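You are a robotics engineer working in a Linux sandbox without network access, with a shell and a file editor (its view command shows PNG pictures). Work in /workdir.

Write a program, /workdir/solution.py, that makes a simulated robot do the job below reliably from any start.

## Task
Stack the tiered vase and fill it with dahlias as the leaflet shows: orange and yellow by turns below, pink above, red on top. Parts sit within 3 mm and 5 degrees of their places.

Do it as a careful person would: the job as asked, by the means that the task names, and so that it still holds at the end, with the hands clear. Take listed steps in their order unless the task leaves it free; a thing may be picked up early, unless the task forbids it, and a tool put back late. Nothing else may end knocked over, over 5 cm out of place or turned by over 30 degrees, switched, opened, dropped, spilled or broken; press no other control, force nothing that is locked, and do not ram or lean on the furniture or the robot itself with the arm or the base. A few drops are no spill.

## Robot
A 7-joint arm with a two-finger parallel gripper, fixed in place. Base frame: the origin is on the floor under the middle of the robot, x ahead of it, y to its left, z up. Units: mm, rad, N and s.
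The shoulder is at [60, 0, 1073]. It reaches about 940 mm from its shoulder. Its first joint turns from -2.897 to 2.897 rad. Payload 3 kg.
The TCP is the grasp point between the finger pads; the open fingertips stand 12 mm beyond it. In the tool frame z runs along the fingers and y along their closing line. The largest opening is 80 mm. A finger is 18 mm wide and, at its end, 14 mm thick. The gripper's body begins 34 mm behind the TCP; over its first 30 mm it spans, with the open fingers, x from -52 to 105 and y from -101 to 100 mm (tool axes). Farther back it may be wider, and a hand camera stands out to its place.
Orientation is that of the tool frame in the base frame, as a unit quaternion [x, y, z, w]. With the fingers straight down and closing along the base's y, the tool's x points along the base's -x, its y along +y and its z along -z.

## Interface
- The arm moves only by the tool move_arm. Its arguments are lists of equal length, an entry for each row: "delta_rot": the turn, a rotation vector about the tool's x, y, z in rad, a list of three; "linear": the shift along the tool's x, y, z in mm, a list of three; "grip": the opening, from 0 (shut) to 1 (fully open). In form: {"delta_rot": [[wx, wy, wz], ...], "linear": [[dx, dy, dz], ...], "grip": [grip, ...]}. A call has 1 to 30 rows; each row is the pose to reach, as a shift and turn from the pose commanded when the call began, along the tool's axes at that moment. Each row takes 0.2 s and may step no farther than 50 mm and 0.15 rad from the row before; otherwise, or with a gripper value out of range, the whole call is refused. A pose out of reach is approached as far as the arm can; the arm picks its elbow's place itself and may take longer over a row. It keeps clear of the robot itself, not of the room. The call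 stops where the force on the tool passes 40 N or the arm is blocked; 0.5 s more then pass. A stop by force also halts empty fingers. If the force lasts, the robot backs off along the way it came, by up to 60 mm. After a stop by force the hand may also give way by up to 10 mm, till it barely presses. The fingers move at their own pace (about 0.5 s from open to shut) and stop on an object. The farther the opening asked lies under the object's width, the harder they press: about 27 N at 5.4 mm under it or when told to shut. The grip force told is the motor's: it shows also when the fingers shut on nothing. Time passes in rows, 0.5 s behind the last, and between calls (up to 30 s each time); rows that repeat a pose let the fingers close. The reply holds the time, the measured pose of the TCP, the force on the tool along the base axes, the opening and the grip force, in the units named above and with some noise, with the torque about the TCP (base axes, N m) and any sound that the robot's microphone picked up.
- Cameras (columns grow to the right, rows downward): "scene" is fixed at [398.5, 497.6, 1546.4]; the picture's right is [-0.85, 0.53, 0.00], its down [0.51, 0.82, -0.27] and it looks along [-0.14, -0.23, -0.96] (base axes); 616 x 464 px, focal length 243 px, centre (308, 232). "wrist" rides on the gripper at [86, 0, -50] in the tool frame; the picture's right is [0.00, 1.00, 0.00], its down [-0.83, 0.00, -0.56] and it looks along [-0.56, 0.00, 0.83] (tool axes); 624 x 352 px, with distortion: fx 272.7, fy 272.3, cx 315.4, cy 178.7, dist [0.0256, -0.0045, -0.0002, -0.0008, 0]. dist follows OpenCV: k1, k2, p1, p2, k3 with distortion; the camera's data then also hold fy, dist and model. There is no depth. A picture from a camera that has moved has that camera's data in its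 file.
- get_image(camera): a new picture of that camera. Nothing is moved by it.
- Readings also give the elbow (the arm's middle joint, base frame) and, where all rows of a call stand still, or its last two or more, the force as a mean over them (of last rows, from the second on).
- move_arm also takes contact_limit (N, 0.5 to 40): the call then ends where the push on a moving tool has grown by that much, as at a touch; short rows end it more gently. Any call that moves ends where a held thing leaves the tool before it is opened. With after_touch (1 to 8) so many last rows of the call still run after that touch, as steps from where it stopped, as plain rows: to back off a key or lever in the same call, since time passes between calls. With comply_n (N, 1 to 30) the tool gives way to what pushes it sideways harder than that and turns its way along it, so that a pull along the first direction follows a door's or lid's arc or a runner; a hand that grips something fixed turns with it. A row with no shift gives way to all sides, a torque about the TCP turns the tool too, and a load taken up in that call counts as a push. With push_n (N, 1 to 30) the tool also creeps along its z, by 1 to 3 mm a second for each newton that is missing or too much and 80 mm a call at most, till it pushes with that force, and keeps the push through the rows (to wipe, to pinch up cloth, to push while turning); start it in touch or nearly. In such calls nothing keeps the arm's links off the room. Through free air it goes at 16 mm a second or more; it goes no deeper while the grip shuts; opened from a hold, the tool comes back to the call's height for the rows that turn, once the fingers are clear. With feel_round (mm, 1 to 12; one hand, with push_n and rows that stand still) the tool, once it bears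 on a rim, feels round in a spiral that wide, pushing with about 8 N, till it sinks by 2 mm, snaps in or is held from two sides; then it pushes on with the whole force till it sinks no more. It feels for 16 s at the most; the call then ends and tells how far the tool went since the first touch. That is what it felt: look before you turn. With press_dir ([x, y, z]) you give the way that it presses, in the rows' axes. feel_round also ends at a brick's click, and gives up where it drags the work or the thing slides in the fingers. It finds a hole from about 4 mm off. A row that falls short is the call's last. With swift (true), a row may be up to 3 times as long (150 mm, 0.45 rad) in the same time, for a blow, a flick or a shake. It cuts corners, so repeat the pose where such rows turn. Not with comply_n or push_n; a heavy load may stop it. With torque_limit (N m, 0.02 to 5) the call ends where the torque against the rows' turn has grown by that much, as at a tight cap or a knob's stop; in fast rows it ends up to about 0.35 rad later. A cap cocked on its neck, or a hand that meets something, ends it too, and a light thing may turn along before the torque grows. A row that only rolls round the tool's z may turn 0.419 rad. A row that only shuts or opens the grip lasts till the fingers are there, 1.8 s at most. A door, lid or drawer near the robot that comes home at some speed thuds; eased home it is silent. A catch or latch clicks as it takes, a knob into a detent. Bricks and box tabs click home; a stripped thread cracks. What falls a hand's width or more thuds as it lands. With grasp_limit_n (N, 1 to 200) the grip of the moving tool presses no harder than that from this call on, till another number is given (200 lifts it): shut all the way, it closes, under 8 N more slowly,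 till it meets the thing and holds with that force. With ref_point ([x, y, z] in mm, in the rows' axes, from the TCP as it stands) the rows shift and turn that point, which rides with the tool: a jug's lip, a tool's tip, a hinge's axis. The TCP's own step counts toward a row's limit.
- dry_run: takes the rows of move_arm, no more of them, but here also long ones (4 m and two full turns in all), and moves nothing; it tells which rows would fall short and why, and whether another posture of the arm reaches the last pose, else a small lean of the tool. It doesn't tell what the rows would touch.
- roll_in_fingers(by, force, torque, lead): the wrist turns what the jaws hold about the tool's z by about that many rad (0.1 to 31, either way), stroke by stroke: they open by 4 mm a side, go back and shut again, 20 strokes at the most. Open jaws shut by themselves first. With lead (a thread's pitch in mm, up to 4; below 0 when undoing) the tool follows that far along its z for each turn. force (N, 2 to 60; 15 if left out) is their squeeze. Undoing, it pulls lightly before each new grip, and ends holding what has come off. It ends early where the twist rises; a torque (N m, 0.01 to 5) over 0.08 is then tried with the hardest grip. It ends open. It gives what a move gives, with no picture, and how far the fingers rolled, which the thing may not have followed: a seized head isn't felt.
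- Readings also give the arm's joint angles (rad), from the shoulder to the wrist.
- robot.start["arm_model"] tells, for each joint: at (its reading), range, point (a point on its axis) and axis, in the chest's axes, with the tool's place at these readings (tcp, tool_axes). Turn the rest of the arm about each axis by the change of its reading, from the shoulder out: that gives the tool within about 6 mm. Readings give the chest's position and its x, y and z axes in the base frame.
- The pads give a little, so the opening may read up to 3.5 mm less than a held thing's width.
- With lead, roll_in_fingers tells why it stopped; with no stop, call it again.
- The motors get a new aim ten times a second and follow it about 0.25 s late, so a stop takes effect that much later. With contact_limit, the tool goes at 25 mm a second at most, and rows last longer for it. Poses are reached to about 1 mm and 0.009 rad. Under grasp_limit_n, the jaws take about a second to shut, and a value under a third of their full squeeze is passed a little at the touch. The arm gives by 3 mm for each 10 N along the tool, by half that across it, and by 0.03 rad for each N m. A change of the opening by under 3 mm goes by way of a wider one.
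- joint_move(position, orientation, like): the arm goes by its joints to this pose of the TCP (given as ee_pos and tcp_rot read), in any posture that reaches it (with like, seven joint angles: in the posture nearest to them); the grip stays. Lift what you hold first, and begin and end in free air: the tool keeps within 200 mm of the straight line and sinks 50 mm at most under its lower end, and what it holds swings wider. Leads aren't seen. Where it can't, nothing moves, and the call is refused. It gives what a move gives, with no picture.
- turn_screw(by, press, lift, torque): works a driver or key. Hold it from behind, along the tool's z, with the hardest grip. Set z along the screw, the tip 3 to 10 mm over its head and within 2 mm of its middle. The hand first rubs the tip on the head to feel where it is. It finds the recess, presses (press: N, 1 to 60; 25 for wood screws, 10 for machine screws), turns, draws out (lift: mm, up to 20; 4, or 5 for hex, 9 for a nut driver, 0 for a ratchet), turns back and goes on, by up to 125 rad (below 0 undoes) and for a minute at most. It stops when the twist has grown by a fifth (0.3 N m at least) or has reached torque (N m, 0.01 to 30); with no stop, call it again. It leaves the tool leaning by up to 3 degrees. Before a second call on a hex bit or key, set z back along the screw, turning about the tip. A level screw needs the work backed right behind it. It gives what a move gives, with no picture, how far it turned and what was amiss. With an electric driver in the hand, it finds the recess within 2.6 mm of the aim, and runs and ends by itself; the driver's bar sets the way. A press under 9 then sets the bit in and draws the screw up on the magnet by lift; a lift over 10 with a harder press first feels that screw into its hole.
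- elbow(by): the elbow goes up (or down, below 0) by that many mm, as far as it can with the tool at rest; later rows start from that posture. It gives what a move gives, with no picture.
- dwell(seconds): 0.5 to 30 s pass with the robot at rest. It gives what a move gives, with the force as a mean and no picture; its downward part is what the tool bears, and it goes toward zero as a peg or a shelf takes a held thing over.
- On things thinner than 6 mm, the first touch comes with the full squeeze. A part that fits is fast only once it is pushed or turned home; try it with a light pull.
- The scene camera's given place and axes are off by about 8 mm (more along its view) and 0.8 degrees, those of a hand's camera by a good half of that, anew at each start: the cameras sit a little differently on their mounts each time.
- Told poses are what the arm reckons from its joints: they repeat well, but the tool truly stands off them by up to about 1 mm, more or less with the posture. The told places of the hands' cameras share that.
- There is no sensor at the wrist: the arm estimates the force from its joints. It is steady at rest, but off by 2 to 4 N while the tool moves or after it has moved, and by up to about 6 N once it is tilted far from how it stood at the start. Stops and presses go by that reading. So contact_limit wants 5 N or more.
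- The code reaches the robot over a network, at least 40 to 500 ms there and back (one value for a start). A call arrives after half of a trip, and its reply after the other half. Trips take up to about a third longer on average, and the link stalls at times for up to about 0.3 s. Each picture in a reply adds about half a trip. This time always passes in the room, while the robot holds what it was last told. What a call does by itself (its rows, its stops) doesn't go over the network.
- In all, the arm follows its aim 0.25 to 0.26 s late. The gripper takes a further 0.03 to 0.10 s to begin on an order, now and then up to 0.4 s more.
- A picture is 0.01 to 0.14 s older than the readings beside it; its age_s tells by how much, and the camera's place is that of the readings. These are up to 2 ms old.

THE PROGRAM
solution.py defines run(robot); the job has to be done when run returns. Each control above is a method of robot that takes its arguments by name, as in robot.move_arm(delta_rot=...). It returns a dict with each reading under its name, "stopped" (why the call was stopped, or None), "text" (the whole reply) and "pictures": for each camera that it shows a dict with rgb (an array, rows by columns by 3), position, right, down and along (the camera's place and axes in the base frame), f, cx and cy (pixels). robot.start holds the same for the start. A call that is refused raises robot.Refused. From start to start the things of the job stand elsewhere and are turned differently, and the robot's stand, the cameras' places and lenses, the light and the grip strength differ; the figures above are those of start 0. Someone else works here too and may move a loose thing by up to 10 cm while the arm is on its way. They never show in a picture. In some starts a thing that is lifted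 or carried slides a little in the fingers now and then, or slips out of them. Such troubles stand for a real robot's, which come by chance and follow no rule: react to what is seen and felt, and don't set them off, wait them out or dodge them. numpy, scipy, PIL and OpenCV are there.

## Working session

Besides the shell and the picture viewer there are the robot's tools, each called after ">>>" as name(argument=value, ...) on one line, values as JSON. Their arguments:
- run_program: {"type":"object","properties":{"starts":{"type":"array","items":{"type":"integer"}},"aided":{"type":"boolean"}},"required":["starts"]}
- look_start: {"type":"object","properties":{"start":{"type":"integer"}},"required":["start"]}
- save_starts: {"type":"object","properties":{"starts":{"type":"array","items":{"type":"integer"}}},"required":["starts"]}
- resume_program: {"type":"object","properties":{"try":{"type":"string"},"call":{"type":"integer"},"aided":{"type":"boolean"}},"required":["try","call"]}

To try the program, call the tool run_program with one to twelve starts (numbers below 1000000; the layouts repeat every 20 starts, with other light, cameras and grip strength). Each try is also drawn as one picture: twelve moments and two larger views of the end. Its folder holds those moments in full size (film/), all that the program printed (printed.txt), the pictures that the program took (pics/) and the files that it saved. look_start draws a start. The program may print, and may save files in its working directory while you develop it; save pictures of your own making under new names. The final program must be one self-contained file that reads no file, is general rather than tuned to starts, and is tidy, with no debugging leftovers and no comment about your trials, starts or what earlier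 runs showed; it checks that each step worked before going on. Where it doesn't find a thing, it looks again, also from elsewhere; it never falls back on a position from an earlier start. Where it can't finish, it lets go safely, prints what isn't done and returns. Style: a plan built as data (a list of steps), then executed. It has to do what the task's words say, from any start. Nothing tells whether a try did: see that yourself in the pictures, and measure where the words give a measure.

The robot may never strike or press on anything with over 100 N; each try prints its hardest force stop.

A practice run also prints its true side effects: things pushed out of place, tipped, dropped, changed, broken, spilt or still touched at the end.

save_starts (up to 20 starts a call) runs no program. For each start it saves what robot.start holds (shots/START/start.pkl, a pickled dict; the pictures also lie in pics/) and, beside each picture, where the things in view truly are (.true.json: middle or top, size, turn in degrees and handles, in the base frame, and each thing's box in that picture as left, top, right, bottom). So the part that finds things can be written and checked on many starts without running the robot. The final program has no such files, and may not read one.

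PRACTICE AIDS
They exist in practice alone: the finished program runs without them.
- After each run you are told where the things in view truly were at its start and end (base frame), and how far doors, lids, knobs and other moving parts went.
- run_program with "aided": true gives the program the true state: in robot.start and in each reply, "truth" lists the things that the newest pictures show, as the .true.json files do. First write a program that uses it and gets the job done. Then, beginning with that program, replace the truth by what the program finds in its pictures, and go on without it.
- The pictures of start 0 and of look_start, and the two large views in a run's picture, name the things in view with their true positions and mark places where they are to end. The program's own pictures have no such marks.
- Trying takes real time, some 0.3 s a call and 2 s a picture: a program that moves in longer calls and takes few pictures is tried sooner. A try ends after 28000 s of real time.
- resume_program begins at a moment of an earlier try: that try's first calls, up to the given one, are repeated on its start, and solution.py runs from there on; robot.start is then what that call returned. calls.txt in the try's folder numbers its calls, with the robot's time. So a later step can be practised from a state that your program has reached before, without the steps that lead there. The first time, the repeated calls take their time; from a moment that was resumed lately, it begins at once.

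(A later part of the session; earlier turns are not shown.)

```bash
cd /workdir; cat src/c_parts.py
```

```text
# ----------------------------------------------------------------------------- the parts
#
# A kind of part has: an outline as seen from an eye; balls that stand for its bulk; the grips (tool
# poses in its frame) in which the camera sees its tip; and the rolls that leave it looking the same.

TABLE = 760.0
RACK_FLOOR, HEAD_IN_RACK, HEAD_IN_HOLDER = TABLE + 9.0, TABLE + 109.0, TABLE + 37.5
LOW_THINGS = TABLE + 45.0                                   # the racks' bars and what lies flat end below this
HEAD_RADIUS, STEM_RADIUS, STEM_LENGTH = 20.5, 2.6, 98.0     # the length: head's middle to tip
ANY_ROLL = deg(np.arange(0, 360, 10))


def standing(shift, rise=0.4, yaw=0.2):
    """The spread of a pose that is known to stand level."""
    return shift, shift, rise, 0.002, 0.002, yaw


def spout_mouths(count, first, radius, height, lean):
    return [Pose(radius * heading(a) + height * Z, turn(a * Z) @ turn(lean * Y))
            for a in first + np.arange(count) * 2 * np.pi / count]


def spout_edges(mouths, eye):
    rims = [ring_edge(m, 9.25, eye, 'blue edge', depth=5.0, taper=1.9) for m in mouths]
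    return rims + [rod_edge(m(-11 * Z), m(-26 * Z), 7.9, eye, 'white edge', 4, 1.2) for m in mouths]


def painted_rings(radius, heights, arc, eye):
    """Both sides of the thin blue lines round a tier, over the arc that faces the eye."""
    outward = heading(azimuth(eye) + np.linspace(-arc / 2, arc / 2, 10))
    return [Edge(radius * outward + (height + 0.5 * side) * Z, np.cross(Z, outward), np.tile(side * Z, (10, 1)),
                 'blue edge', 0.8) for height in heights for side in (-1, 1)]


def rim_probes(mouths):
    return np.vstack([m.p + circle(6.5, 4) for m in mouths])


class Vase:
    """The bottom tier; its origin is on the table, and its x runs through a spout and squares the hole."""
    name = 'vase'
    stacked = Pose()
    mouths = spout_mouths(6, 0.0, 81.2, 63.4, deg(17.2))
    face, socket, bore = 52.3, 12.0, 44.4       # the top's height; the depths of its hole and of the spouts
    yaws = deg(np.arange(0, 60, 4))
    probes = [(circle(73, 24, 9), 'blue', 1.0), (circle(40, 16, face), 'white', 0.7),
              (rim_probes(mouths), 'blue', 0.5), (circle(104, 24, 2), 'blue', -1.0),
              (circle(104, 24, 2), 'white', -0.7), (circle(45, 16, face), 'blue', -0.7)]
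    balls = np.vstack([np.c_[circle(33, 8, 26), np.full(8, 27.0)]] + [[*m(-6 * Z), 9.5] for m in mouths]
                      + [[*m(-24 * Z), 8.5] for m in mouths] + [np.c_[circle(74, 24, 2), np.full(24, 11.0)]])

    @classmethod
    def outline(cls, eye):
        foot = ring_edge(Pose(8 * Z), 85.2, eye, 'blue edge', 72, noise=0.8)
        behind_body = hidden(foot.points, eye, cls.balls[:14])
        return spout_edges(cls.mouths, eye) + [part_of(foot, ~behind_body)]

    @classmethod
    def square_hole(cls, eye):
        sides = [turn(k * np.pi / 2 * Z) for k in range(4)]
        line = np.linspace((13.15, -9, cls.face), (13.15, 9, cls.face), 10)
        return [Edge(line @ R.T, np.tile(R[:, 1], (10, 1)), np.tile(-R[:, 0], (10, 1)), 'white edge', 0.6)
                for R in sides]


class SpoutedTier:
    """The middle tier; its origin is at the bottom of its square peg."""
    name = 'spouted tier'
    stacked = Pose((Vase.face - Vase.socket) * Z)
    mouths = spout_mouths(4, deg(45), 41.76, 62.3, deg(14))
    face, socket, bore = 84.0, 10.0, 37.8
    tip, width, squeeze = 0 * Z, 36.0, 25.0
    grips, rolls = [Pose(74 * Z, fingers_down(0.0))], ANY_ROLL[::9]
    yaws = deg(np.arange(0, 90, 6))
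    probes = [(circle(14.5, 12, face), 'blue', 1.0), (rim_probes(mouths), 'blue', 1.0),
              (circle(22, 12, 50), 'white', 0.4), (circle(62, 16, 30), 'white', -0.7),
              (circle(62, 16, 62), 'blue', -1.0), (circle(38, 4, 62), 'blue', -0.5)]
    balls = np.array([[0, 0, 24, 23], [0, 0, 45, 24], [0, 0, 68, 19]] + [[*m(-6 * Z), 9.5] for m in mouths])

    @classmethod
    def outline(cls, eye):
        top = Pose(cls.face * Z)
        hole = ring_edge(top, 10.77, eye, 'blue edge', 36)
        hole = part_of(hole._replace(outward=-hole.outward), hole.outward @ eye > 0)
        edges = [part_of(e, ~hidden(e.points, eye, cls.balls[:3])) for e in spout_edges(cls.mouths, eye)]
        return edges + [ring_edge(top, 18.0, eye, 'blue edge', 48, depth=10.0), hole]

    @classmethod
    def held_outline(cls, eye):
        collar = ring_edge(Pose(cls.face * Z), 18.0, eye, 'blue edge', 72, depth=10.35)
        rims = [ring_edge(m, 9.25, eye, 'blue edge') for m in cls.mouths if m.p @ (eye * (1, 1, 0)) > 0]
        return ([part_of(rim, rim.outward @ eye < 15) for rim in rims] + painted_rings(27.0, (22.4, 45.5), 0.8, eye)
                + [part_of(collar, collar.outward @ unit(eye * (1, 1, 0)) > 0.7)])


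class TopTier:
    """The little bottle on top; its origin is at the bottom of its round peg."""
    name = 'top tier'
    stacked = SpoutedTier.stacked.shifted((SpoutedTier.face - SpoutedTier.socket) * Z)
    face, bore = 58.0, 41.0
    mouths = [Pose(face * Z)]
    tip, width, squeeze = 0 * Z, 42.0, 20.0
    grips, rolls = [Pose(28 * Z, fingers_down(0.0))], ANY_ROLL
    yaws = (0.0,)
    probes = [(circle(8, 8, face), 'blue', 1.0), (circle(17, 12, 33), 'white', 0.9),
              (circle(31, 16, 26), 'white', -0.8), (circle(24, 16, 50), 'blue', -1.0)]
    balls = np.array([[0, 0, 26, 21.5], [0, 0, 50, 12], [0, 0, 9, 10]])

    @classmethod
    def outline(cls, eye):
        collar = ring_edge(Pose(cls.face * Z), 11.0, eye, 'blue edge', 32)
        belly = ring_edge(Pose(33.5 * Z), 21.2, eye, 'white edge', 48, depth=15.5)
        return [collar, part_of(belly, ~hidden(belly.points, eye, cls.balls[1:2]))]

    @classmethod
    def held_outline(cls, eye):
        return painted_rings(21.2, (19.35, 32.6), 1.7, eye)


class Dahlia:
    """A flower of one colour; its origin is in the middle of its head, and its stem runs down z."""
    tip, width, squeeze = -STEM_LENGTH * Z, 40.0, 12.0
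    grips = [Pose(R=fingers_down(0.0, pitch)) for pitch in deg([0, 8, -8, 16, -16, 24, -24, 32])]
    rolls = ANY_ROLL
    balls = np.array([[0, 0, 0, HEAD_RADIUS]] + [[0, 0, -s, 4] for s in range(24, 99, 7)], float)

    def __init__(self, colour):
        self.colour, self.name = colour, colour + ' dahlia'

    def outline(self, eye):
        return [ball_edge(0 * Z, HEAD_RADIUS - 0.2, eye, self.colour, 40, 1 + 500 / norm(eye))]

    def held_head(self, eye):
        edge = ball_edge(0 * Z, HEAD_RADIUS, eye, self.colour, 60, 3.0)
        return [part_of(edge, edge.outward[:, 2] < -0.3)]

    def held_outline(self, eye):
        end = ball_edge(self.tip + STEM_RADIUS * Z, STEM_RADIUS, eye, 'green', 20, 0.7)
        stem = rod_edge(-36 * Z, self.tip + 4 * Z, STEM_RADIUS, eye, 'green', 14)
        return self.held_head(eye) + [stem, part_of(end, end.outward[:, 2] < -0.25)]


DAHLIAS = {colour: Dahlia(colour) for colour in PETALS}


# ----------------------------------------------------------------------------- finding them

def find_leaflet(view, vase, behind):
    """The leaflet's foot: a pose on that line, opposite the vase, with x to the right and y to the back."""
    backs = heading(behind + deg(np.arange(-60, 60.1, 1.0)))
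    rights = np.cross(backs, Z)
    distances = np.arange(90, 300, 2.0)
    points = (vase + distances[:, None, None, None] * backs[:, None]
              + np.linspace(-150, 150, 31)[:, None] * rights[:, None])
    white = view.sample('white', points).mean(-1)
    rise = white[8:-2] + white[10:] - white[4:-6] - white[:-10]
    i, j = np.unravel_index(rise.argmax(), rise.shape)
    return upright(vase + distances[i + 6] * backs[j], azimuth(rights[j]))


def find_tier(view, tier, near, balls):
    """The best fit of a tier that stands upright on the table or in a rack."""
    centre = np.r_[near[:2], RACK_FLOOR - 2]
    fits = [fit([view], tier.outline, pose, standing(20, 3), (6, 4, 3, 2, 2), balls)
            for score, pose in search(view, tier.probes, centre, 330, tier.yaws) if score > 0.5]
    return max(fits, key=lambda found: found.quality, default=Fit(None, 0.0))


def head_scores(view, colour, spots):
    """How well a head of that colour at each of the spots would match the picture."""
    toward = unit(view.camera.p - spots)
    across = unit(np.cross(toward, view.camera.R[:, 0]))
    facing_axes = np.stack([across, np.cross(toward, across), toward], 1)

    def share(radius, count):
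        return view.sample(colour, spots[:, None] + circle(radius, count) @ facing_axes).mean(-1)

    return 0.3 * share(9, 6) + 0.7 * share(17, 14) - 0.8 * share(25, 14)


def find_heads(view, others, dahlia, known, balls):
    """The heads of one colour, besides the known ones, that show in `view` and in one of the others."""
    rows, columns = np.nonzero(view.channel(dahlia.colour)[::3, ::3] > 0.6)
    rays = np.c_[(3 * np.c_[columns, rows] - view.centre) / view.focal, np.ones(len(rows))] @ view.camera.R.T
    drops = np.arange(TABLE + 19, min(TABLE + 245, view.camera.p[2] - 60), 6) - view.camera.p[2]
    spots = (view.camera.p + (rays / np.minimum(rays[:, 2:], -0.1))[:, None] * drops[:, None]).reshape(-1, 3)
    spots = spots[head_scores(view, dahlia.colour, spots) > 0.45]
    views = [view] + others
    scores = np.array([head_scores(v, dahlia.colour, spots) for v in views])

    def rule_out(head):
        for v, row in zip(views, scores):
            row[norm(np.cross(unit(spots - v.camera.p), head - v.camera.p), axis=-1) < 15] = 0

    for head in known:
        rule_out(head)
    heads = []
    while len(spots) and (both := np.minimum(scores[0], scores[1:].max(0))).max() > 0.45:
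        best = both.argmax()
        pair = [view, others[scores[1:, best].argmax()]]
        reaches = np.ceil(np.array([6, 4, 3, 2.5]) * view.scale(spots[best]))
        around = balls[norm(balls[:, :3] - spots[best], axis=-1) > 15]
        head = fit(pair, dahlia.outline, Pose(spots[best]), standing(15, 15, 1e-3), reaches, around)
        middle = head.pose(np.vstack([circle(radius, 16) for radius in (4, 8, 12)]))
        shade = np.mean([v.shade(middle) for v in pair], axis=0)
        log('    head', dahlia.colour, both.max(), head.quality, head.pose.p, shade)  #DEV
        scores[0, norm(spots - spots[best], axis=-1) < 25] = 0
        if head.quality > 0.55 and min(PETALS, key=lambda name: norm(shade - PETALS[name])) == dahlia.colour:
            heads.append(head.pose.p)
            rule_out(head.pose.p)
    return heads


def find_stem(views, head, balls):
    """The pose of a fallen dahlia whose head is known: its stem lies the way that is green in all views."""
    sines = np.linspace(max(-1.0, (TABLE - head[2]) / STEM_LENGTH), 1.0, 4000)
    ways = np.sqrt(1 - sines ** 2)[:, None] * heading(2.39996 * np.arange(4000)) + sines[:, None] * Z
    points = head + ways[:, None] * np.linspace(26, STEM_LENGTH - 3, 12)[:, None]
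    balls = np.vstack([balls, [*head, HEAD_RADIUS]])
    score = 0.0
    for view in views:
        pixels = view.project(points)
        shows = view.inside(pixels) & ~hidden(points.reshape(-1, 3), view.camera.p, balls).reshape(len(ways), -1)
        score = score + ((view.at('green', pixels) - 0.3) * shows).mean(-1)
    log('    stem', score.max(), ways[score.argmax()])  #DEV
    return Pose(head, swing(-Z, ways[score.argmax()]))


def held_tier(view, tier, guess):
    """Measures a tier in the tool frame; it may have slid along the fingers or swung between them."""
    pivot = guess.inv().p

    def outline(eye):
        return [edge._replace(points=edge.points - pivot) for edge in tier.held_outline(eye + pivot)]

    def attempt(slide, angle, leeway):
        spread = 0.5, 0.3, 100 * leeway, 0.004, leeway, 0.02
        start = Pose(slide * Z, turn(deg(angle) * Y) @ guess.R)
        return fit([view.from_tool()], outline, Pose(R=guess.R), spread, (4, 3, 2, 2), start=start)

    unmoved = attempt(0, 0, 0.004)
    moved = max((attempt(slide, angle, 0.03) for slide in (0, -3, 3, -6, 6, 9) for angle in (0, -3, 3)),
                key=lambda found: found.quality)
    best = moved if moved.quality > unmoved.quality + 0.1 else unmoved
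    return Fit(best.pose @ Pose(-pivot), best.quality)


def same_hold(before, now):
    """Whether the petals of a held dahlia lie alike in two views."""
    column, row = np.rint(now.project(now.tool(12 * X + 4 * Z))).astype(int)
    for left in (column - 36, column):
        patch = before.channel('grain')[row - 28:row + 28, left:left + 36]
        match = cv2.matchTemplate(now.channel('grain')[row - 29:row + 29, left - 1:left + 37], patch,
                                  cv2.TM_CCOEFF_NORMED)
        lines = np.array([match[1], match[:, 1]])
        shift = 0.5 * (lines[:, 0] - lines[:, 2]) / np.minimum(lines @ (1, -2, 1), -1e-6)
        if match[1, 1] < 0.45 or np.abs(shift).max() > 0.45:
            return False
    return True


def held_dahlia(views, dahlia, guess):
    """Measures a dahlia in the tool frame, from views in which it has not moved in the fingers."""
    views = [view.from_tool() for view in views]
    head = fit(views, dahlia.held_head, guess, (1.0, 0.5, 6, 1e-3, 1e-3, 1e-3), (24, 12, 6)).pose.p
    grid = np.meshgrid(deg(np.arange(-24, 24.1, 0.6)), deg(np.arange(-45, 45.1, 1.0)), 0.0)
    leans = turn(np.stack(grid, -1).reshape(-1, 3))
    downs = -leans @ guess.axis
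    side = unit(np.cross(downs, views[0].camera.p - head))[:, None]

    def green(first, last, aside=0.0):
        pixels = views[0].project(head + downs[:, None] * np.linspace(first, last, 6)[:, None] + aside * side)
        return np.mean([view.at('green', pixels).mean(-1) for view in views], axis=0)

    end = STEM_LENGTH
    score = (green(34, 80, 1.5) + green(34, 80, -1.5) - 0.4 * (green(45, end, 5.5) + green(45, end, -5.5))
             + green(end - 9, end - 2) - green(end + 3, end + 10) + 2 * (downs @ -guess.axis - 1))
    start = Pose(head, leans[score.argmax()] @ guess.R)
    return fit(views, dahlia.held_outline, guess, (0.7, 0.5, 6, 0.3, 0.5, 1e-3), (4, 3, 2, 2), start=start)
```

```bash
cd /workdir; cat src/d_arm.py
```

```text
# ----------------------------------------------------------------------------- the arm

SHOULDER = np.array([60.0, 0.0, 1073.0])
FULL_OPENING = 80.0
ROW_TIME, ROW_TURN = 0.2, 0.135


class Trouble(Exception):
    """A step did not go as it should."""


def hand_boxes(opening):
    """The hand as boxes (low corner, high corner) in the tool frame: body, camera, wrist, fingers."""
    half = opening / 2
    boxes = [((-30, -101, -105), (30, 101, -34)), ((-52, -22, -90), (-28, 22, -34)),
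             ((62, -24, -100), (108, 24, -34)), ((28, -24, -100), (65, 24, -50)),
             ((-55, -55, -330), (55, 55, -100)),
             ((-10, half, -8), (10, half + 15, 12)), ((-10, -half - 15, -8), (10, -half, 12)),
             ((-11, half, -34), (11, half + 28, -8)), ((-11, -half - 28, -34), (11, -half, -8))]
    return np.array(boxes, float)


def hand_corners(tool, opening):
    picks = np.array(list(np.ndindex(2, 2, 2)))
    return tool(hand_boxes(opening)[:, picks, [0, 1, 2]].reshape(-1, 3))


def hand_clearance(tool, opening, balls):
    """The least distance between the hand and the balls."""
    boxes = hand_boxes(opening)
    centres = tool.inv()(balls[:, :3])[:, None]
    outside = np.maximum(boxes[:, 0] - centres, centres - boxes[:, 1])
    distance = norm(np.maximum(outside, 0), axis=-1) + np.minimum(outside.max(-1), 0)
    return (distance - balls[:, 3:]).min(initial=np.inf)


def ball_clearance(these, those):
    distance = norm(these[:, None, :3] - those[:, :3], axis=-1)
    return (distance - these[:, 3:] - those[:, 3]).min(initial=np.inf)


def wrist_roll(tool):
    """How far the last joint is from the middle of its range, near enough."""
    level = swing(tool.axis, -Z) @ tool.R
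    return wrap(azimuth(-level[:, 0]) - azimuth(tool.p - SHOULDER) - deg(45))


def overreach(tool):
    """By how many mm the wrist would be farther from the shoulder than the arm easily reaches."""
    flange = tool(-205 * Z) - SHOULDER
    along = flange @ tool.axis
    return max(0.0, np.hypot(along, norm(flange - along * tool.axis) - 88) - 690)


def strain(tool):
    """Zero for a pose well within the arm's reach and the wrist's range."""
    return overreach(tool) + 100 * max(0.0, abs(wrist_roll(tool)) - deg(140))


def within_reach(tool, pivot, least=0.0):
    """The tool with its fingers tipped outward about `pivot`: by `least`, or by more if reach demands."""
    sideways = unit(np.cross(pivot - SHOULDER, Z))
    for lean in np.arange(least, deg(41), deg(3)):
        R = turn(lean * sideways)
        leaned = Pose(pivot + R @ (tool.p - pivot), R @ tool.R)
        if not overreach(leaned):
            break
    return leaned


def viewpoint(target, facing, pitch, distance):
    """The tool pose from which the camera sees the target clear of the fingers."""
    R = fingers_down(facing, pitch)
    sight = CAMERA_ON_TOOL(distance * unit(np.array([0.0, -0.13, 1.0])))
    return within_reach(Pose(target - R @ sight, R), target)


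def line(start, goal):
    """Closely spaced poses from start to goal that bend round the robot and turn the way the wrist can."""
    a, b = start.p - SHOULDER, goal.p - SHOULDER
    sweep = wrap(azimuth(b) - azimuth(a))
    shift = turn(-sweep * Z) @ b - a
    spin = wrist_roll(goal) - wrist_roll(start) + sweep
    rest = rotvec_of(goal.R @ (turn(spin * Z) @ start.R).T)
    count = int(max(norm(b - a) / 15, (abs(spin) + norm(rest)) / 0.15)) + 2
    return [Pose(SHOULDER + turn(t * sweep * Z) @ (a + t * shift), turn(t * rest) @ turn(t * spin * Z) @ start.R)
            for t in np.linspace(0, 1, count)]


def rows_along(path, speed):
    """One pose a row along a path, starting and ending softly."""
    places, turns = np.array([pose.p for pose in path]), Rotation.from_matrix([pose.R for pose in path])
    lengths = np.maximum(norm(np.diff(places, axis=0), axis=-1) / (speed * ROW_TIME),
                         (turns[1:] * turns[:-1].inv()).magnitude() / ROW_TURN)
    marks = np.r_[0, np.cumsum(lengths + 1e-6)]
    if marks[-1] < 0.002:
        return []
    pace = np.r_[0.5, np.ones(int(np.ceil(marks[-1])) - 1), 0.5]
    stops = np.minimum(np.cumsum(pace) / pace.sum(), 1.0) * marks[-1]
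    return [Pose([np.interp(stop, marks, column) for column in places.T], R)
            for stop, R in zip(stops, Slerp(marks, turns)(stops).as_matrix())]


class Arm:
    """The robot's controls in terms of tool poses in the base frame."""

    def __init__(self, robot):
        self.robot = robot
        self.opening = FULL_OPENING
        self.mount, self.cast = Pose(), np.zeros(2)
        self.note(robot.start)

    def note(self, reply):
        self.reply = reply
        self.tool = Pose(reply['ee_pos'], Rotation.from_quat(reply['tcp_rot']).as_matrix())
        self.gap = reply['finger_gap']

    def send(self, rows, **options):
        """Runs the rows; returns False if the robot stopped them or fell short."""
        for first in range(0, len(rows), 30):
            batch = rows[first:first + 30]
            steps = [self.tool.inv() @ row for row in batch]
            self.note(self.robot.move_arm(
                delta_rot=[rotvec_of(step.R).tolist() for step in steps],
                linear=[step.p.tolist() for step in steps],
                grip=[self.opening / FULL_OPENING] * len(steps), **options))
            left = self.tool.inv() @ batch[-1]
            if self.reply['stopped'] or norm(left.p) > 8 or norm(rotvec_of(left.R)) > 0.08:
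                log('STOP', self.reply['stopped'], self.tool.p, left.p, rotvec_of(left.R), self.reply['wrist_force'], self.gap, self.reply['joint angles'])  #DEV
                return False
        return True

    def follow(self, paths, speed):
        """Moves through free air."""
        if not self.send([row for path in paths for row in rows_along(path, speed)]):
            raise Trouble(f"the arm stopped on its way: {self.reply['stopped'] or 'out of reach'}")

    def go(self, goal, speed):
        self.follow([line(self.tool, goal)], speed)

    def feel(self, goal, speed, limit=6.0):
        """Moves slowly and stops at a touch; returns whether it got there untouched."""
        return self.send(rows_along(line(self.tool, goal), speed), contact_limit=limit)

    def open(self, opening):
        self.opening = opening
        self.send([self.tool] * 2)

    def shut(self, force):
        self.opening = 0.0
        self.send([self.tool] * 5, grasp_limit_n=force)

    def raise_elbow(self):
        """Brings the elbow back over the line from shoulder to hand if it has wandered aside."""
        across = unit(np.cross(Z, self.tool.p - SHOULDER))
        if abs((self.reply['elbow'] - SHOULDER) @ across) > 130:
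            log('elbow', self.reply['elbow'], self.reply['joint angles'])  #DEV
            self.note(self.robot.elbow(by=150))
            log('   ->', self.reply['elbow'], self.reply['joint angles'])  #DEV

    def picture(self, camera):
        return self.robot.get_image(camera=camera)['pictures'][camera]

    def look(self):
        view = View(self.picture('wrist'), self.mount, self.cast)
        self.tool = view.tool
        return view
```

```bash
cd /workdir; cat src/e_job.py | head -330
```

```text
# ----------------------------------------------------------------------------- the plan

Hole = namedtuple('Hole', 'host mouth depth')       # the mouth is a pose in the host tier's frame
Step = namedtuple('Step', 'name action kind hole', defaults=(None, None))


def socket(host):
    return Hole(host, Pose(host.face * Z), host.socket)


def spouts(host):
    return [Hole(host, mouth, host.bore) for mouth in host.mouths]


SURVEY = Step('look the table over', 'survey')
TOP_SPOUT = spouts(TopTier)[0]
PLAN = [
    SURVEY,
    Step('stack the spouted tier', 'put_in', SpoutedTier, socket(Vase)),
    Step('stack the top tier', 'put_in', TopTier, socket(SpoutedTier)),
    *[Step(f'{colour} dahlia into lower spout {number}', 'put_in', DAHLIAS[colour], hole)
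      for number, colour, hole in zip(range(1, 7), ['orange', 'yellow'] * 3, spouts(Vase))],
    *[Step(f'pink dahlia into upper spout {number}', 'put_in', DAHLIAS['pink'], hole)
      for number, hole in enumerate(spouts(SpoutedTier), 1)],
    Step('red dahlia on top', 'put_in', DAHLIAS['red'], TOP_SPOUT),
    Step('check the finished vase', 'inspect'),
]
ATTEMPTS = 5

# Views of the vase, as (facing from the table's back, pitch, distance).
ROUND_THE_VASE = [(-65, 0, 240), (0, -25, 230), (0, 12, 260), (75, 0, 240)]
# Views of the table, as (right, back, facing, pitch) from the leaflet's foot: both racks, then where things roll.
LOOKOUTS = [(290, -190, 0, -15), (320, -180, 0, 10), (-290, -190, 0, -15), (-320, -180, 0, 10),
            (-130, -110, -60, -10), (0, -230, 0, 0), (130, -110, 70, -10), (0, -60, 0, -30),
            (170, -120, -30, -15), (300, 0, -20, -10), (420, -120, -60, -10), (-170, -120, 30, -15),
            (-300, 0, 20, -10), (-420, -150, 60, -10)]
# Shifts in the tool frame with which a tip that meets a rim is tried again.
NUDGES = np.array([(0, 0, 0), (0, 0, 0), (1.5, 0, 0), (-1.5, 0, 0), (3, 0, 0), (-3, 0, 0), (0, 1.2, 0), (0, -1.2, 0)])
# All the ways in which the fingers can shut on a dahlia's head without the hand meeting its stem.
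HEAD_GRIPS = [grip for grip in (Pose(R=turn(aside * X) @ fingers_down(0.0, pitch))
                                for aside in deg([0, 20, -20, 40, -40, 52, -52])
                                for pitch in deg(np.arange(-120, 121, 20)))
              if min(hand_clearance(grip, opening, Dahlia.balls[1:]) for opening in (40, 56)) > 2]


# ----------------------------------------------------------------------------- the job

Thing = namedtuple('Thing', 'kind pose')
Spot = namedtuple('Spot', 'pose hole detour')       # where a part could be put, and what going there costs
Choice = namedtuple('Choice', 'merit what')
NO_CHOICE = Choice(-np.inf, None)


def best_of(choices):
    return max(choices, key=lambda choice: choice.merit, default=NO_CHOICE)


def balls_of(things):
    rows = [np.c_[thing.pose(thing.kind.balls[:, :3]), thing.kind.balls[:, 3]] for thing in things]
    return np.vstack([np.zeros((0, 4))] + rows)


def stands(pose):
    return pose.axis[2] > 0.9


def shows_tip(grip):
    """Whether the camera sees the tip of a part in this grip, so that it can be steered into a hole."""
    x, y, z = -grip.R[2]
    return -0.6 < x < 0.77 and abs(y) < 0.3 and z > 0


def way_out(pose, tool):
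    """The shift that takes the hand clear of a part that rests at `pose`."""
    if stands(pose):
        return max(65.0, HEAD_IN_RACK + 45 - tool.p[2]) * pose.axis
    return 65.0 * unit(Z - tool.axis)


def seat(kind, hole):
    """The pose of a part at the bottom of a hole, in the host's frame."""
    return hole.mouth @ Pose(-hole.depth * Z - kind.tip)


class Load:
    """The part in the fingers, with its pose in the tool frame."""

    def __init__(self, kind, pose, tool):
        self.kind, self.pose, self.as_picked = kind, pose, pose
        self.came_from = tool @ pose
        self.views = []             # the views since it last moved in the fingers

    def at(self, tool):
        return Thing(self.kind, tool @ self.pose)

    def measure(self, view):
        if isinstance(self.kind, Dahlia):
            unmoved = self.views and same_hold(self.views[-1], view)
            self.views = self.views[-3:] + [view] if unmoved else [view]
            found = held_dahlia(self.views, self.kind, self.as_picked)
        else:
            found = held_tier(view, self.kind, self.as_picked)
        log('  held', found.quality, found.pose.p, 'tip', found.pose(self.kind.tip), 'turn', np.degrees(rotvec_of(found.pose.R @ self.as_picked.R.T)), len(self.views))  #DEV
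        if found.quality < 0.3:
            raise Trouble(f'the {self.kind.name} cannot be made out in the fingers')
        self.pose = found.pose


class Job:
    """What is known of the table, and the actions of the plan."""

    def __init__(self, robot):
        self.arm = Arm(robot)
        self.done = set()                   # steps of the plan
        self.vase = None                    # the vase's pose
        self.leaflet = None                 # its foot, which also gives the table's right and back
        self.loose = []                     # the parts that wait on the table
        self.racks = np.zeros((0, 4))       # balls that stand for the racks' bars
        self.holders = {}                   # tier -> where it stood in its rack
        self.load = None
        self.aim = self.arm.tool            # the tool pose of the grip or insertion at hand
        self.shunned = []                   # such poses at which there was trouble

    # -- what stands where

    def place_of(self, kind, hole):
        return self.vase @ hole.host.stacked @ seat(kind, hole)

    def built(self):
        """The vase and the parts on it."""
        placed = [Thing(step.kind, self.place_of(step.kind, step.hole)) for step in self.done if step.hole]
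        return [Thing(Vase, self.vase)] + placed if self.vase else []

    def obstacles(self, but=None):
        """Balls that stand for everything known, but for the part at the pose `but`."""
        things = [thing for thing in self.loose + self.built() if but is None or norm(thing.pose.p - but.p) > 15]
        return np.vstack([self.racks, balls_of(things)])

    def in_the_way(self, of):
        """Balls for all that may hide the part at the pose `of`, with the fingers and their load."""
        fingers = [[*self.arm.tool((0, side * (self.arm.gap / 2 + y), z)), radius] for side in (-1, 1)
                   for y, z, radius in ((7, 3, 14), (14, -14, 17), (28, -30, 20))]
        return np.vstack([fingers, self.obstacles(but=of), balls_of([self.load.at(self.arm.tool)] if self.load else [])])

    def to_the_back(self, points):
        """How far points are from the leaning leaflet, or from the other things at the table's back."""
        if self.leaflet is None:
            return np.inf
        right, back, up = self.leaflet.inv()(points).T
        beside_leaflet = (250 < abs(right)) & (abs(right) < 500)
        return np.maximum(0.9 * (0.5 * up - back) + 150 * beside_leaflet, up - 275).min()

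    def room(self, tool, opening, balls):
        """The least distance from the hand to the balls, the table's back and, counted double, the table."""
        corners = hand_corners(tool, opening)
        floor = TABLE if tool.p[2] < TABLE + 25 else RACK_FLOOR
        return min(hand_clearance(tool, opening, balls), self.to_the_back(corners), 2 * (corners[:, 2].min() - floor))

    # -- getting about

    def passes(self, tool, balls):
        """Whether the hand and its load can be swung through this pose."""
        if not self.load:
            return tool.p[2] > HEAD_IN_RACK + 50 and self.room(tool, FULL_OPENING, balls) > 25
        carried = balls_of([self.load.at(tool)])
        return min(self.room(tool, self.load.kind.width, balls), ball_clearance(carried, balls),
                   (carried[:, 2] - carried[:, 3]).min() - LOW_THINGS, self.to_the_back(carried[:, :3]) - 5) > 13

    def travel(self, goal):
        """Goes to the goal over whatever is on the way, and no higher than that.

        A dahlia's head is leaned away from the table's edge, as that is the way it would fall.
        """
        path, balls = line(self.arm.tool, goal), self.obstacles()
        run = np.r_[0, np.cumsum([norm((b.p - a.p)[:2]) for a, b in zip(path, path[1:])])]
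        upright_dahlia = self.load and isinstance(self.load.kind, Dahlia) and stands(self.load.at(goal).pose)
        leans = deg(-15 if upright_dahlia else 0) * np.minimum(np.minimum(run, run[-1] - run) / 50, 1)

        def raised(pose, lean, height):
            place = np.r_[pose.p[:2], height]
            return within_reach(Pose(place, pose.R), place, lean)

        def least_height(pose, lean):
            heights = np.arange(pose.p[2], max(pose.p[2] + 1, TABLE + 340), 8)[::-1]
            return next((h + 8 for h in heights if not self.passes(raised(pose, lean, h), balls)), pose.p[2])

        heights = np.array(list(map(least_height, path, leans)))
        heights = (heights - 0.8 * np.maximum(abs(run[:, None] - run) - 15, 0)).max(-1)
        across = list(map(raised, path, leans, heights))
        log('    travel', np.rint(heights[::max(1, len(heights) // 8)]), goal.p)  #DEV
        self.arm.follow([line(self.arm.tool, across[0]), across, line(across[-1], goal)], 140 if self.load else 200)

    def look_at(self, target, facing, pitch, distance):
        """Takes a picture from that distance, or from as much farther as leaves the hand room."""
        balls = self.obstacles()
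        for distance in range(distance, distance + 200, 20):
            tool = viewpoint(target, facing, pitch, distance)
            if self.passes(tool.shifted(-15 * Z), balls):
                break
        self.travel(tool)
        return self.arm.look()

    def get_clear(self):
        """Makes sure of what is in the fingers, and lifts the hand away from whatever it is near."""
        if self.load:
            self.arm.shut(self.load.kind.squeeze)
            if self.arm.gap < self.load.kind.width / 2:
                self.load = None
        for height in (self.arm.tool.p[2] + 50, TABLE + 300):
            place = np.r_[self.arm.tool.p[:2], max(min(height, TABLE + 300), self.arm.tool.p[2])]
            self.arm.go(within_reach(Pose(place, self.arm.tool.R), place), 100)
        if not self.load:
            self.arm.opening = FULL_OPENING

    # -- the survey

    def survey(self, step):
        self.get_clear()
        self.loose = []
        before, first_time = self.vase, not self.holders
        overview, self.vase = self.find_vase()
        if first_time:
            self.leaflet = find_leaflet(overview, self.vase.p, azimuth(self.vase.p - SHOULDER))
        self.vase = self.turned_like(self.leaflet if first_time else before)
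        views = self.views_of_vase()
        self.measure_vase(views, calibrate=first_time)
        if first_time:
            overview.camera = overview.told @ self.arm.mount
            self.leaflet = find_leaflet(overview, self.vase.p, azimuth(self.leaflet.R[:, 1]))
        self.review(views)
        self.take_stock()

    def find_vase(self):
        """Looks where the vase was, then where the scene camera suggests, then all round."""
        middle = SHOULDER * (1, 1, 0) + TABLE * Z
        hints = search(View(self.arm.picture('scene')), Vase.probes, middle, 800, cell=8, count=1)
        spots = [pose.p for pose in [self.vase, hints[0][1]] if pose and 400 < norm(pose.p - middle) < 750]
        for spot in spots + list(middle + 560 * heading(deg([20, 65, -25, 110, -70]))):
            for _ in range(2):
                view = self.look_at(spot, azimuth(spot - SHOULDER), deg(-10), 430)
                score, pose = search(view, Vase.probes, spot, 350, Vase.yaws, count=1)[0]
                log('sighting', score, pose.p, np.degrees(azimuth(pose.R[:, 0])))  #DEV
                if score < 1.0:
                    break
                if norm(pose.p - spot) < 70:
                    return view, pose
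                spot = pose.p
        raise Trouble('the vase is not to be seen')

    def turned_like(self, other):
        """The vase's pose, turned by whole spouts to be most like another."""
        yaw = azimuth(other.R[:, 0])
        return upright(self.vase.p, yaw + wrap(azimuth(self.vase.R[:, 0]) - yaw, deg(60)))

    def views_of_vase(self):
        back = azimuth(self.leaflet.R[:, 1])
        return [self.look_at(self.vase(20 * Z), back + deg(facing), deg(pitch), distance)
                for facing, pitch, distance in ROUND_THE_VASE]

    def measure_vase(self, views, calibrate):
        """Fits the vase to the views; to calibrate, also the camera's true place on the hand and its white."""
        found = fit(views, Vase.outline, self.vase, standing(20), (16, 12, 10, 8, 6, 4, 3, 2, 2),
                    self.obstacles(but=self.vase), mount_spread=MOUNT_SPREAD if calibrate else None)
        log('vasefit', found.quality, found.pose.p - self.vase.p)  #DEV
        if found.quality < (0.72 if calibrate else 0.55):
            raise Trouble('the views of the vase do not agree')
        turns = []
        for spouts_on in range(6):
            self.vase = found.pose @ upright(0 * Z, deg(60 * spouts_on))
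            square = max(fit(views, Vase.square_hole, self.vase, np.full(6, 1e-3), (2,)).quality,
                         self.presence(views, SpoutedTier, self.vase @ SpoutedTier.stacked))
            flowers = sum(self.presence(views, *thing) for thing in self.built() if isinstance(thing.kind, Dahlia))
            turns.append(Choice(square + flowers + 0.1 * np.cos(deg(60 * spouts_on)), self.vase))
        self.vase = best_of(turns).what
        if calibrate:
            self.arm.mount = views[0].told.inv() @ views[0].camera
            glaze = np.median([view.shade(self.vase(circle(38, 24, Vase.face))) for view in views], axis=0)
            self.arm.cast = self.arm.cast + 0.7 * glaze
        log('calib', found.quality, self.vase.p, np.degrees(azimuth(self.vase.R[:, 0])), self.arm.mount.p, np.degrees(rotvec_of(self.arm.mount.R)), np.array([t.merit for t in turns]), self.arm.cast)  #DEV

    def presence(self, views, kind, pose):
        """The share of a part's outline that the views show where it belongs."""
        spread = standing(3, 2, 1e-3) if isinstance(kind, Dahlia) else standing(1, 1, 0.03)
        reaches = np.ceil(np.array([5, 3, 2.5]) * views[0].scale(pose.p))
        found = fit(views, kind.outline, pose, spread, reaches, self.in_the_way(of=pose))
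        log('    presence', kind.name, found.quality, pose.inv()(found.pose.p))  #DEV
        return found.quality

    def review(self, views):
        """Goes by the pictures for which parts are in their places."""
        for step in PLAN:
            if step.hole:
                share = self.presence(views, step.kind, self.place_of(step.kind, step.hole))
                if share > 0.6:
                    self.done.add(step)
                elif share < 0.35:
                    self.done.discard(step)

    def inspect(self, step):
        views = self.views_of_vase()
        self.measure_vase(views, calibrate=False)
        self.review(views)
        if not all(other in self.done for other in PLAN if other.hole):
            raise Trouble('a part is not in its place')

    def lacking(self):
        """How many parts of each kind are still wanted and have not been seen."""
        at_hand = [thing.kind for thing in self.loose] + ([self.load.kind] if self.load else [])
        return Counter(step.kind for step in PLAN if step.hole and step not in self.done) - Counter(at_hand)

    def take_stock(self):
        """Looks over the table till all parts that are wanted are seen."""
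        views, fallen = [], []
        for right, back, facing, pitch in LOOKOUTS:
            centre = self.leaflet((right, back, 40))
            view = self.look_at(centre, azimuth(self.leaflet.R[:, 1]) + deg(facing), deg(pitch), 320)
            for kind in self.lacking():
                if not isinstance(kind, Dahlia):
                    self.spot_tier(view, kind, centre)
                elif views:
                    fallen += self.spot_dahlias(view, views, kind)
            views.append(view)
            if not self.lacking():
                break
        for thing in fallen:
            self.measure_fallen(thing)
        log('stock', len(views), np.degrees(azimuth(self.leaflet.R[:, 1])), self.leaflet.p, [(t.kind.name[:3], t.pose.p.round().tolist()) for t in self.loose])  #DEV

    def spot_tier(self, view, tier, centre):
```

```bash
cd /workdir; cat src/e_job.py | tail -n +331; cat src/z_dev.py; cat build.py
```

```text
        found = find_tier(view, tier, centre, self.obstacles())
        log('    tier', tier.name, found.quality, found.pose and found.pose.p)  #DEV
        if found.quality > 0.65 and norm((found.pose.p - self.vase.p)[:2]) > 95 and self.to_the_back(found.pose.p) > 0:
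            self.loose.append(Thing(tier, found.pose))
            self.holders.setdefault(tier, found.pose.p)

    def spot_dahlias(self, view, others, dahlia):
        """Adds the dahlias of one colour that the views show; returns those that do not stand in a rack."""
        known = [thing.pose.p for thing in self.loose + self.built() if thing.kind is dahlia]
        fallen = []
        for head in find_heads(view, others, dahlia, known, self.obstacles()):
            if self.to_the_back(head) < 0:
                continue
            if abs(head[2] - HEAD_IN_RACK) < 8:
                self.loose.append(Thing(dahlia, Pose(np.r_[head[:2], HEAD_IN_RACK])))
                bar = np.r_[head[:2], LOW_THINGS - 19] + np.outer([-33, -11, 11, 33], self.leaflet.R[:, 0])
                self.racks = np.vstack([self.racks, np.c_[bar, np.full(4, 16.0)]])
            else:
                self.loose.append(Thing(dahlia, Pose(head)))
                fallen.append(self.loose[-1])
        return fallen

    def measure_fallen(self, thing):
        """Looks at a dahlia from three sides to find how it lies."""
        back = azimuth(self.leaflet.R[:, 1])
        views = [self.look_at(thing.pose.p, back + deg(facing), deg(pitch), 260)
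                 for facing, pitch in ((-60, -5), (0, -28), (60, -5))]
        balls = self.obstacles(but=thing.pose)
        head = fit(views, thing.kind.outline, thing.pose, standing(8, 8, 1e-3), (10, 6, 4, 3), balls)
        self.loose.remove(thing)
        if head.quality > 0.5:
            self.loose.append(Thing(thing.kind, find_stem(views, head.pose.p, balls)))
        log('fallen', thing.kind.name, head.quality, head.pose.p, self.loose[-1].pose.axis if self.loose else '')  #DEV

    # -- choosing a grip

    def best_roll(self, kind, pose, grip, balls, hole=None):
        """The roll of a part about its own axis that leaves the hand most room, in mm less all drawbacks."""
        choices = []
        for rolled in (pose @ upright(0 * Z, roll) for roll in kind.rolls):
            tool = rolled @ grip
            if tool.axis[2] > -0.55:
                continue
            hover = tool.shifted(way_out(rolled, tool))
            stretch = max(strain(tool), strain(hover))
            if stretch > 20:
                continue
            room = min(self.room(t, kind.width + 16, balls) for t in (tool, hover, hover.shifted(50 * Z)))
            if room < 2:
                continue
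            merit = min(room, 12 + 0.15 * room, 18) - stretch - abs(wrist_roll(tool))
            merit -= 5 * sum(norm(t.p - tool.p) < 30 and norm(rotvec_of(t.R @ tool.R.T)) < 0.4 for t in self.shunned)
            if hole:
                mouth = self.vase @ hole.host.stacked @ hole.mouth
                others = balls[norm(balls[:, :3] - mouth.p, axis=-1) > 12]
                merit -= 20 * hidden(mouth(circle(8, 6)), hover(CAMERA_ON_TOOL.p), others).mean()
            choices.append(Choice(merit, rolled))
        return best_of(choices)

    def best_spot(self, kind, grip, spots, balls):
        """Where a part in this grip is best put, rolled as suits the hand."""
        choices = []
        for spot in spots:
            if shows_tip(grip) or not spot.hole:
                merit, pose = self.best_roll(kind, spot.pose, grip, balls, spot.hole)
                choices.append(Choice(merit - spot.detour, spot._replace(pose=pose)))
        return best_of(choices)

    def best_pick(self, things, grips, spots):
        """The part and the grip that are best for both taking it and putting it at one of the spots."""
        takes = []
        for thing in things:
            balls = self.obstacles(but=thing.pose)
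            for grip in grips:
                merit, pose = self.best_roll(thing.kind, thing.pose, grip, balls)
                effort = 0.02 * norm(thing.pose.p - spots[0].pose.p) + 20 * stands(thing.pose) * angle_between(grip.axis, -Z)
                takes.append((merit - effort, effort, thing, pose, grip, balls))
        best = NO_CHOICE
        for merit, effort, thing, pose, grip, balls in sorted(takes, key=lambda take: -take[0]):
            if merit <= best.merit:
                break
            merit = min(merit, self.best_spot(thing.kind, grip, spots, balls).merit - effort)
            best = best_of([best, Choice(merit, (thing, pose, grip))])
        return best

    def regrip_spots(self, dahlia):
        """Where a fallen dahlia can be put to be gripped better: upright in the top tier, or with its
        head cupped in an empty tier holder and its stem pointing the way that suits the next grip."""
        balls, cups = self.obstacles(), []
        for holder in self.holders.values():
            for direction in deg(np.arange(0, 360, 30)):
                pose = Pose(np.r_[holder[:2], HEAD_IN_HOLDER], turn(direction * Z) @ turn(deg(77) * Y))
                if ball_clearance(balls_of([Thing(dahlia, pose)]), balls) > 4:
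                    cups.append(Choice(self.best_roll(dahlia, pose, dahlia.grips[-1], balls).merit, pose))
        cups = sorted((cup for cup in cups if cup.merit > 0), key=lambda cup: -cup.merit)[:5]
        return [Spot(self.place_of(dahlia, TOP_SPOUT), TOP_SPOUT, 6)] + [Spot(cup.what, None, 14) for cup in cups]

    # -- handling

    def put_in(self, step):
        """Gets a part into the step's hole; a fallen dahlia goes first, and may need new grips on the way."""
        kind = step.kind
        if self.load and self.load.kind is not kind:
            self.put_down(self.load.came_from)
        for _ in range(4):
            spots = [Spot(self.place_of(kind, step.hole), step.hole, 0)]
            things = [thing for thing in self.loose if thing.kind is kind]
            astray = [thing for thing in things if isinstance(kind, Dahlia) and thing.pose.p[2] != HEAD_IN_RACK]
            if not (stands(self.load.came_from) if self.load else all(stands(thing.pose) for thing in astray)):
                spots += self.regrip_spots(kind)
            if not self.load:
                choice = self.best_pick(astray, kind.grips + HEAD_GRIPS * (len(spots) > 1), spots)
                if not choice.what:
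                    choice = self.best_pick(things, kind.grips, spots[:1])
                log('choice', step.name, choice.merit, len(spots))  #DEV
                if not choice.what:
                    raise Trouble(f'no {kind.name} is to be seen where the hand can get at it')
                self.pick(*choice.what)
            choice = self.best_spot(kind, self.load.pose.inv(), spots, self.obstacles())
            log('spot', choice.merit, choice.what and choice.what.detour)  #DEV
            if not choice.what:
                raise Trouble(f'there is no room for the hand with the {kind.name}')
            pose, hole, _ = choice.what
            if not hole:
                self.put_down(pose)
                continue
            self.insert(hole, pose)
            if hole is step.hole:
                return
            self.loose.append(Thing(kind, self.place_of(kind, hole)))
        raise Trouble(f'the {kind.name} could not be got upright')

    def pick(self, thing, pose, grip):
        """Grips a loose part, whose pose is given rolled as suits the grip, and lifts it."""
        kind, self.aim = thing.kind, pose @ grip
        log('pick', kind.name, pose.p, 'roll', np.degrees(wrist_roll(self.aim)), 'stem', -grip.R[2], 'axis', self.aim.axis)  #DEV
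        away = way_out(pose, self.aim)
        self.arm.opening = kind.width + 16
        self.travel(self.aim.shifted(away))
        self.arm.raise_elbow()
        spread = standing(6, 0.5, 1e-3) if isinstance(kind, Dahlia) else standing(6, 4, 0.1)
        found = fit([self.arm.look()], kind.outline, pose, spread, (16, 12, 8, 5, 4, 3), self.in_the_way(of=pose))
        log('  seen', found.pose.p, found.pose.p - pose.p, found.quality)  #DEV
        if found.quality < 0.55 or norm(found.pose.p - pose.p) > 9:
            raise Trouble(f'the {kind.name} is no longer where it was')
        hover = (found.pose @ grip).shifted(away)
        self.arm.go(hover, 60)
        reached = self.arm.feel(found.pose @ grip, 25, 8)
        if reached:
            self.arm.shut(kind.squeeze)
        log('  grip', self.arm.gap, self.arm.tool.inv()(found.pose.p), self.arm.reply['wrist_force'])  #DEV
        if not reached or abs(self.arm.gap - kind.width) > 5:
            self.arm.open(kind.width + 16)
            self.arm.go(hover, 60)
            raise Trouble(f'the fingers did not get round the {kind.name}')
        seen = self.arm.tool.inv() @ found.pose
        self.load = Load(kind, Pose(seen.p * (1, 0, 1), seen.R), self.arm.tool)
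        self.loose.remove(thing)
        self.arm.go(self.arm.tool.shifted(48 * unit(away)), 50)
        if shows_tip(grip):
            self.look_at_load()
            self.load.came_from = self.load.at(found.pose @ grip).pose

    def look_at_load(self):
        if self.arm.gap < self.load.kind.width / 2:
            raise Trouble(f'the {self.load.kind.name} has slipped out of the fingers')
        view = self.arm.look()
        self.load.measure(view)
        return view

    def let_go(self):
        pose = self.load.at(self.arm.tool).pose
        self.arm.open(self.load.kind.width + 12)
        self.load = None
        self.arm.go(self.arm.tool.shifted(way_out(pose, self.arm.tool)), 80)

    def put_down(self, pose):
        self.aim = pose @ self.load.pose.inv()
        log('put_down', pose.p, pose.axis, 'axis', self.aim.axis)  #DEV
        self.travel(self.aim.shifted(way_out(pose, self.aim)))
        self.arm.feel(self.aim, 20)
        self.loose.append(self.load.at(self.arm.tool))
        self.let_go()

    def track(self, view, host):
        """Corrects the vase's pose by a close view, and returns a tier's pose as that view shows it."""
        found = fit([view], Vase.outline, self.vase, standing(3, 0.3, 0.03), (5, 3, 2, 2), self.in_the_way(of=self.vase))
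        log('  vase', found.quality, found.pose.p - self.vase.p, np.degrees(rotvec_of(self.vase.R.T @ found.pose.R))[2])  #DEV
        if found.quality > 0.5:
            self.vase = found.pose
        if host is not Vase:
            pose = self.vase @ host.stacked
            found = fit([view], host.outline, pose, standing(0.7, 0.3, 0.03), (4, 3, 2), self.in_the_way(of=pose))
            log('  tier', found.quality, found.pose.p - pose.p, np.degrees(rotvec_of(pose.R.T @ found.pose.R))[2])  #DEV
        if found.quality < 0.45:
            raise Trouble(f'the {host.name} is not where it was')
        return found.pose

    def insert(self, hole, pose):
        """Steers the load into a hole, at the bottom of which it is to have this pose, and lets go."""
        def tool_at(height, nudge=0 * Z):
            return (pose @ Pose(height * Z) @ self.load.pose.inv()).shifted(self.arm.tool.R @ nudge)

        def tip():
            return pose.inv()(self.load.at(self.arm.tool).pose(kind.tip)) - kind.tip

        kind, depth = self.load.kind, hole.depth
        on_host = (self.vase @ hole.host.stacked).inv() @ pose
        self.aim = tool_at(0)
        self.travel(tool_at(depth + 16))
        for nudge in NUDGES:
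            for _ in range(4):
                pose = self.track(self.look_at_load(), hole.host) @ on_host
                log('  miss', tip() - depth * Z)  #DEV
                if norm(tip()[:2]) < 1.5 and tip()[2] < depth + 7:
                    break
                self.arm.go(tool_at(depth + 4), 40)
            else:
                raise Trouble(f'the {kind.name} does not hold still over its hole')
            self.arm.go(tool_at(depth + 3, nudge), 20)
            if self.arm.feel(tool_at(depth - 5, nudge), 6) and depth > 20:
                self.arm.feel(tool_at(5), 20)
            if tip()[2] < depth - 3:
                self.arm.feel(tool_at(-0.5), 6)
            log('  in', tip(), self.arm.reply['wrist_force'], self.arm.reply['joint angles'])  #DEV
            if tip()[2] < 4.5:
                break
            self.arm.go(tool_at(depth + 5), 40)
        else:
            raise Trouble(f'the {kind.name} does not go into its hole')
        self.let_go()
        if self.presence([self.arm.look()], kind, pose) < 0.5:
            raise Trouble(f'the {kind.name} has not stayed in its hole')

    def give_up(self):
        """Puts back what is in the fingers, and takes the hand away."""
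        self.get_clear()
        if self.load:
            self.put_down(self.load.came_from)
            self.get_clear()


def run(robot):
    """Does the first step of the plan that is not done, till none is left; any trouble calls for a new survey."""
    job, failures = Job(robot), Counter()
    while undone := [step for step in PLAN if step not in job.done]:
        step = undone[0]
        try:
            if max(failures.values(), default=0) >= ATTEMPTS:
                job.give_up()
                break
            getattr(job, step.action)(step)
            job.done.add(step)
        except (Trouble, robot.Refused) as trouble:
            log('TROUBLE', step.name, trouble)  #DEV
            print(f'{step.name}: {trouble}')
            failures[step] += 1
            if failures[step] > ATTEMPTS + 1:
                break
            job.shunned.append(job.aim)
            job.done.discard(SURVEY)
    print('Not done: ' + '; '.join(step.name for step in undone) if undone else 'The vase is stacked and filled.')



# ---- development wrapper
import pickle as _pickle, traceback as _tb
_LOG = []
_N = [0]
def log(*a):
    def f(x):
        if isinstance(x, (float, np.floating)): return f'{x:.2f}'
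        if isinstance(x, np.ndarray): return str(np.round(x.astype(float), 2).tolist())
        return str(x)
    _LOG.append(f'{_N[0]:3d} ' + ' '.join(map(f, a)))
class _Rec:
    def __init__(s, robot):
        s._r = robot; s.start = robot.start; s.Refused = robot.Refused; s.calls = []
    def __getattr__(s, name):
        def call(**kw):
            r = getattr(s._r, name)(**kw); _N[0] += 1
            s.calls.append((name, kw, r))
            t = r.get('text') or ''
            for line in t.splitlines():
                if 'sound' in line or 'hear' in line: log('SOUND', line)
            return r
        return call
_run = run
def run(robot):
    rec = _Rec(robot)
    try:
        _run(rec)
    except Exception:
        log(_tb.format_exc()); print(_tb.format_exc()[-400:])
    open('log.txt', 'w').write('\n'.join(_LOG) + '\n')
    _pickle.dump((rec.start, rec.calls), open('rec.pkl', 'wb'))
import sys,re
mode=sys.argv[1] if len(sys.argv)>1 else 'dev'
src=''.join(open(f'src/{n}.py').read() for n in ('a_geo','b_see','c_parts','d_arm','e_job'))
dev=src+(open(sys.argv[2]).read() if mode=='exp' else '')+open('src/z_dev.py').read()
open('core.py','w').write(src+open('src/z_dev.py').read())
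final=''.join(l for l in src.splitlines(True) if not l.rstrip().endswith('#DEV'))
open('solution.py','w').write(final if mode=='final' else dev)
compile(open('solution.py').read(),'solution.py','exec')
print(mode,len(final.splitlines()),'lines')
```

```bash
cd /workdir; python build.py dev; ls runs | tail -5
```

```text
dev 1346 lines
014_start1
014_start16
014_start2
014_start4
014_start5
```

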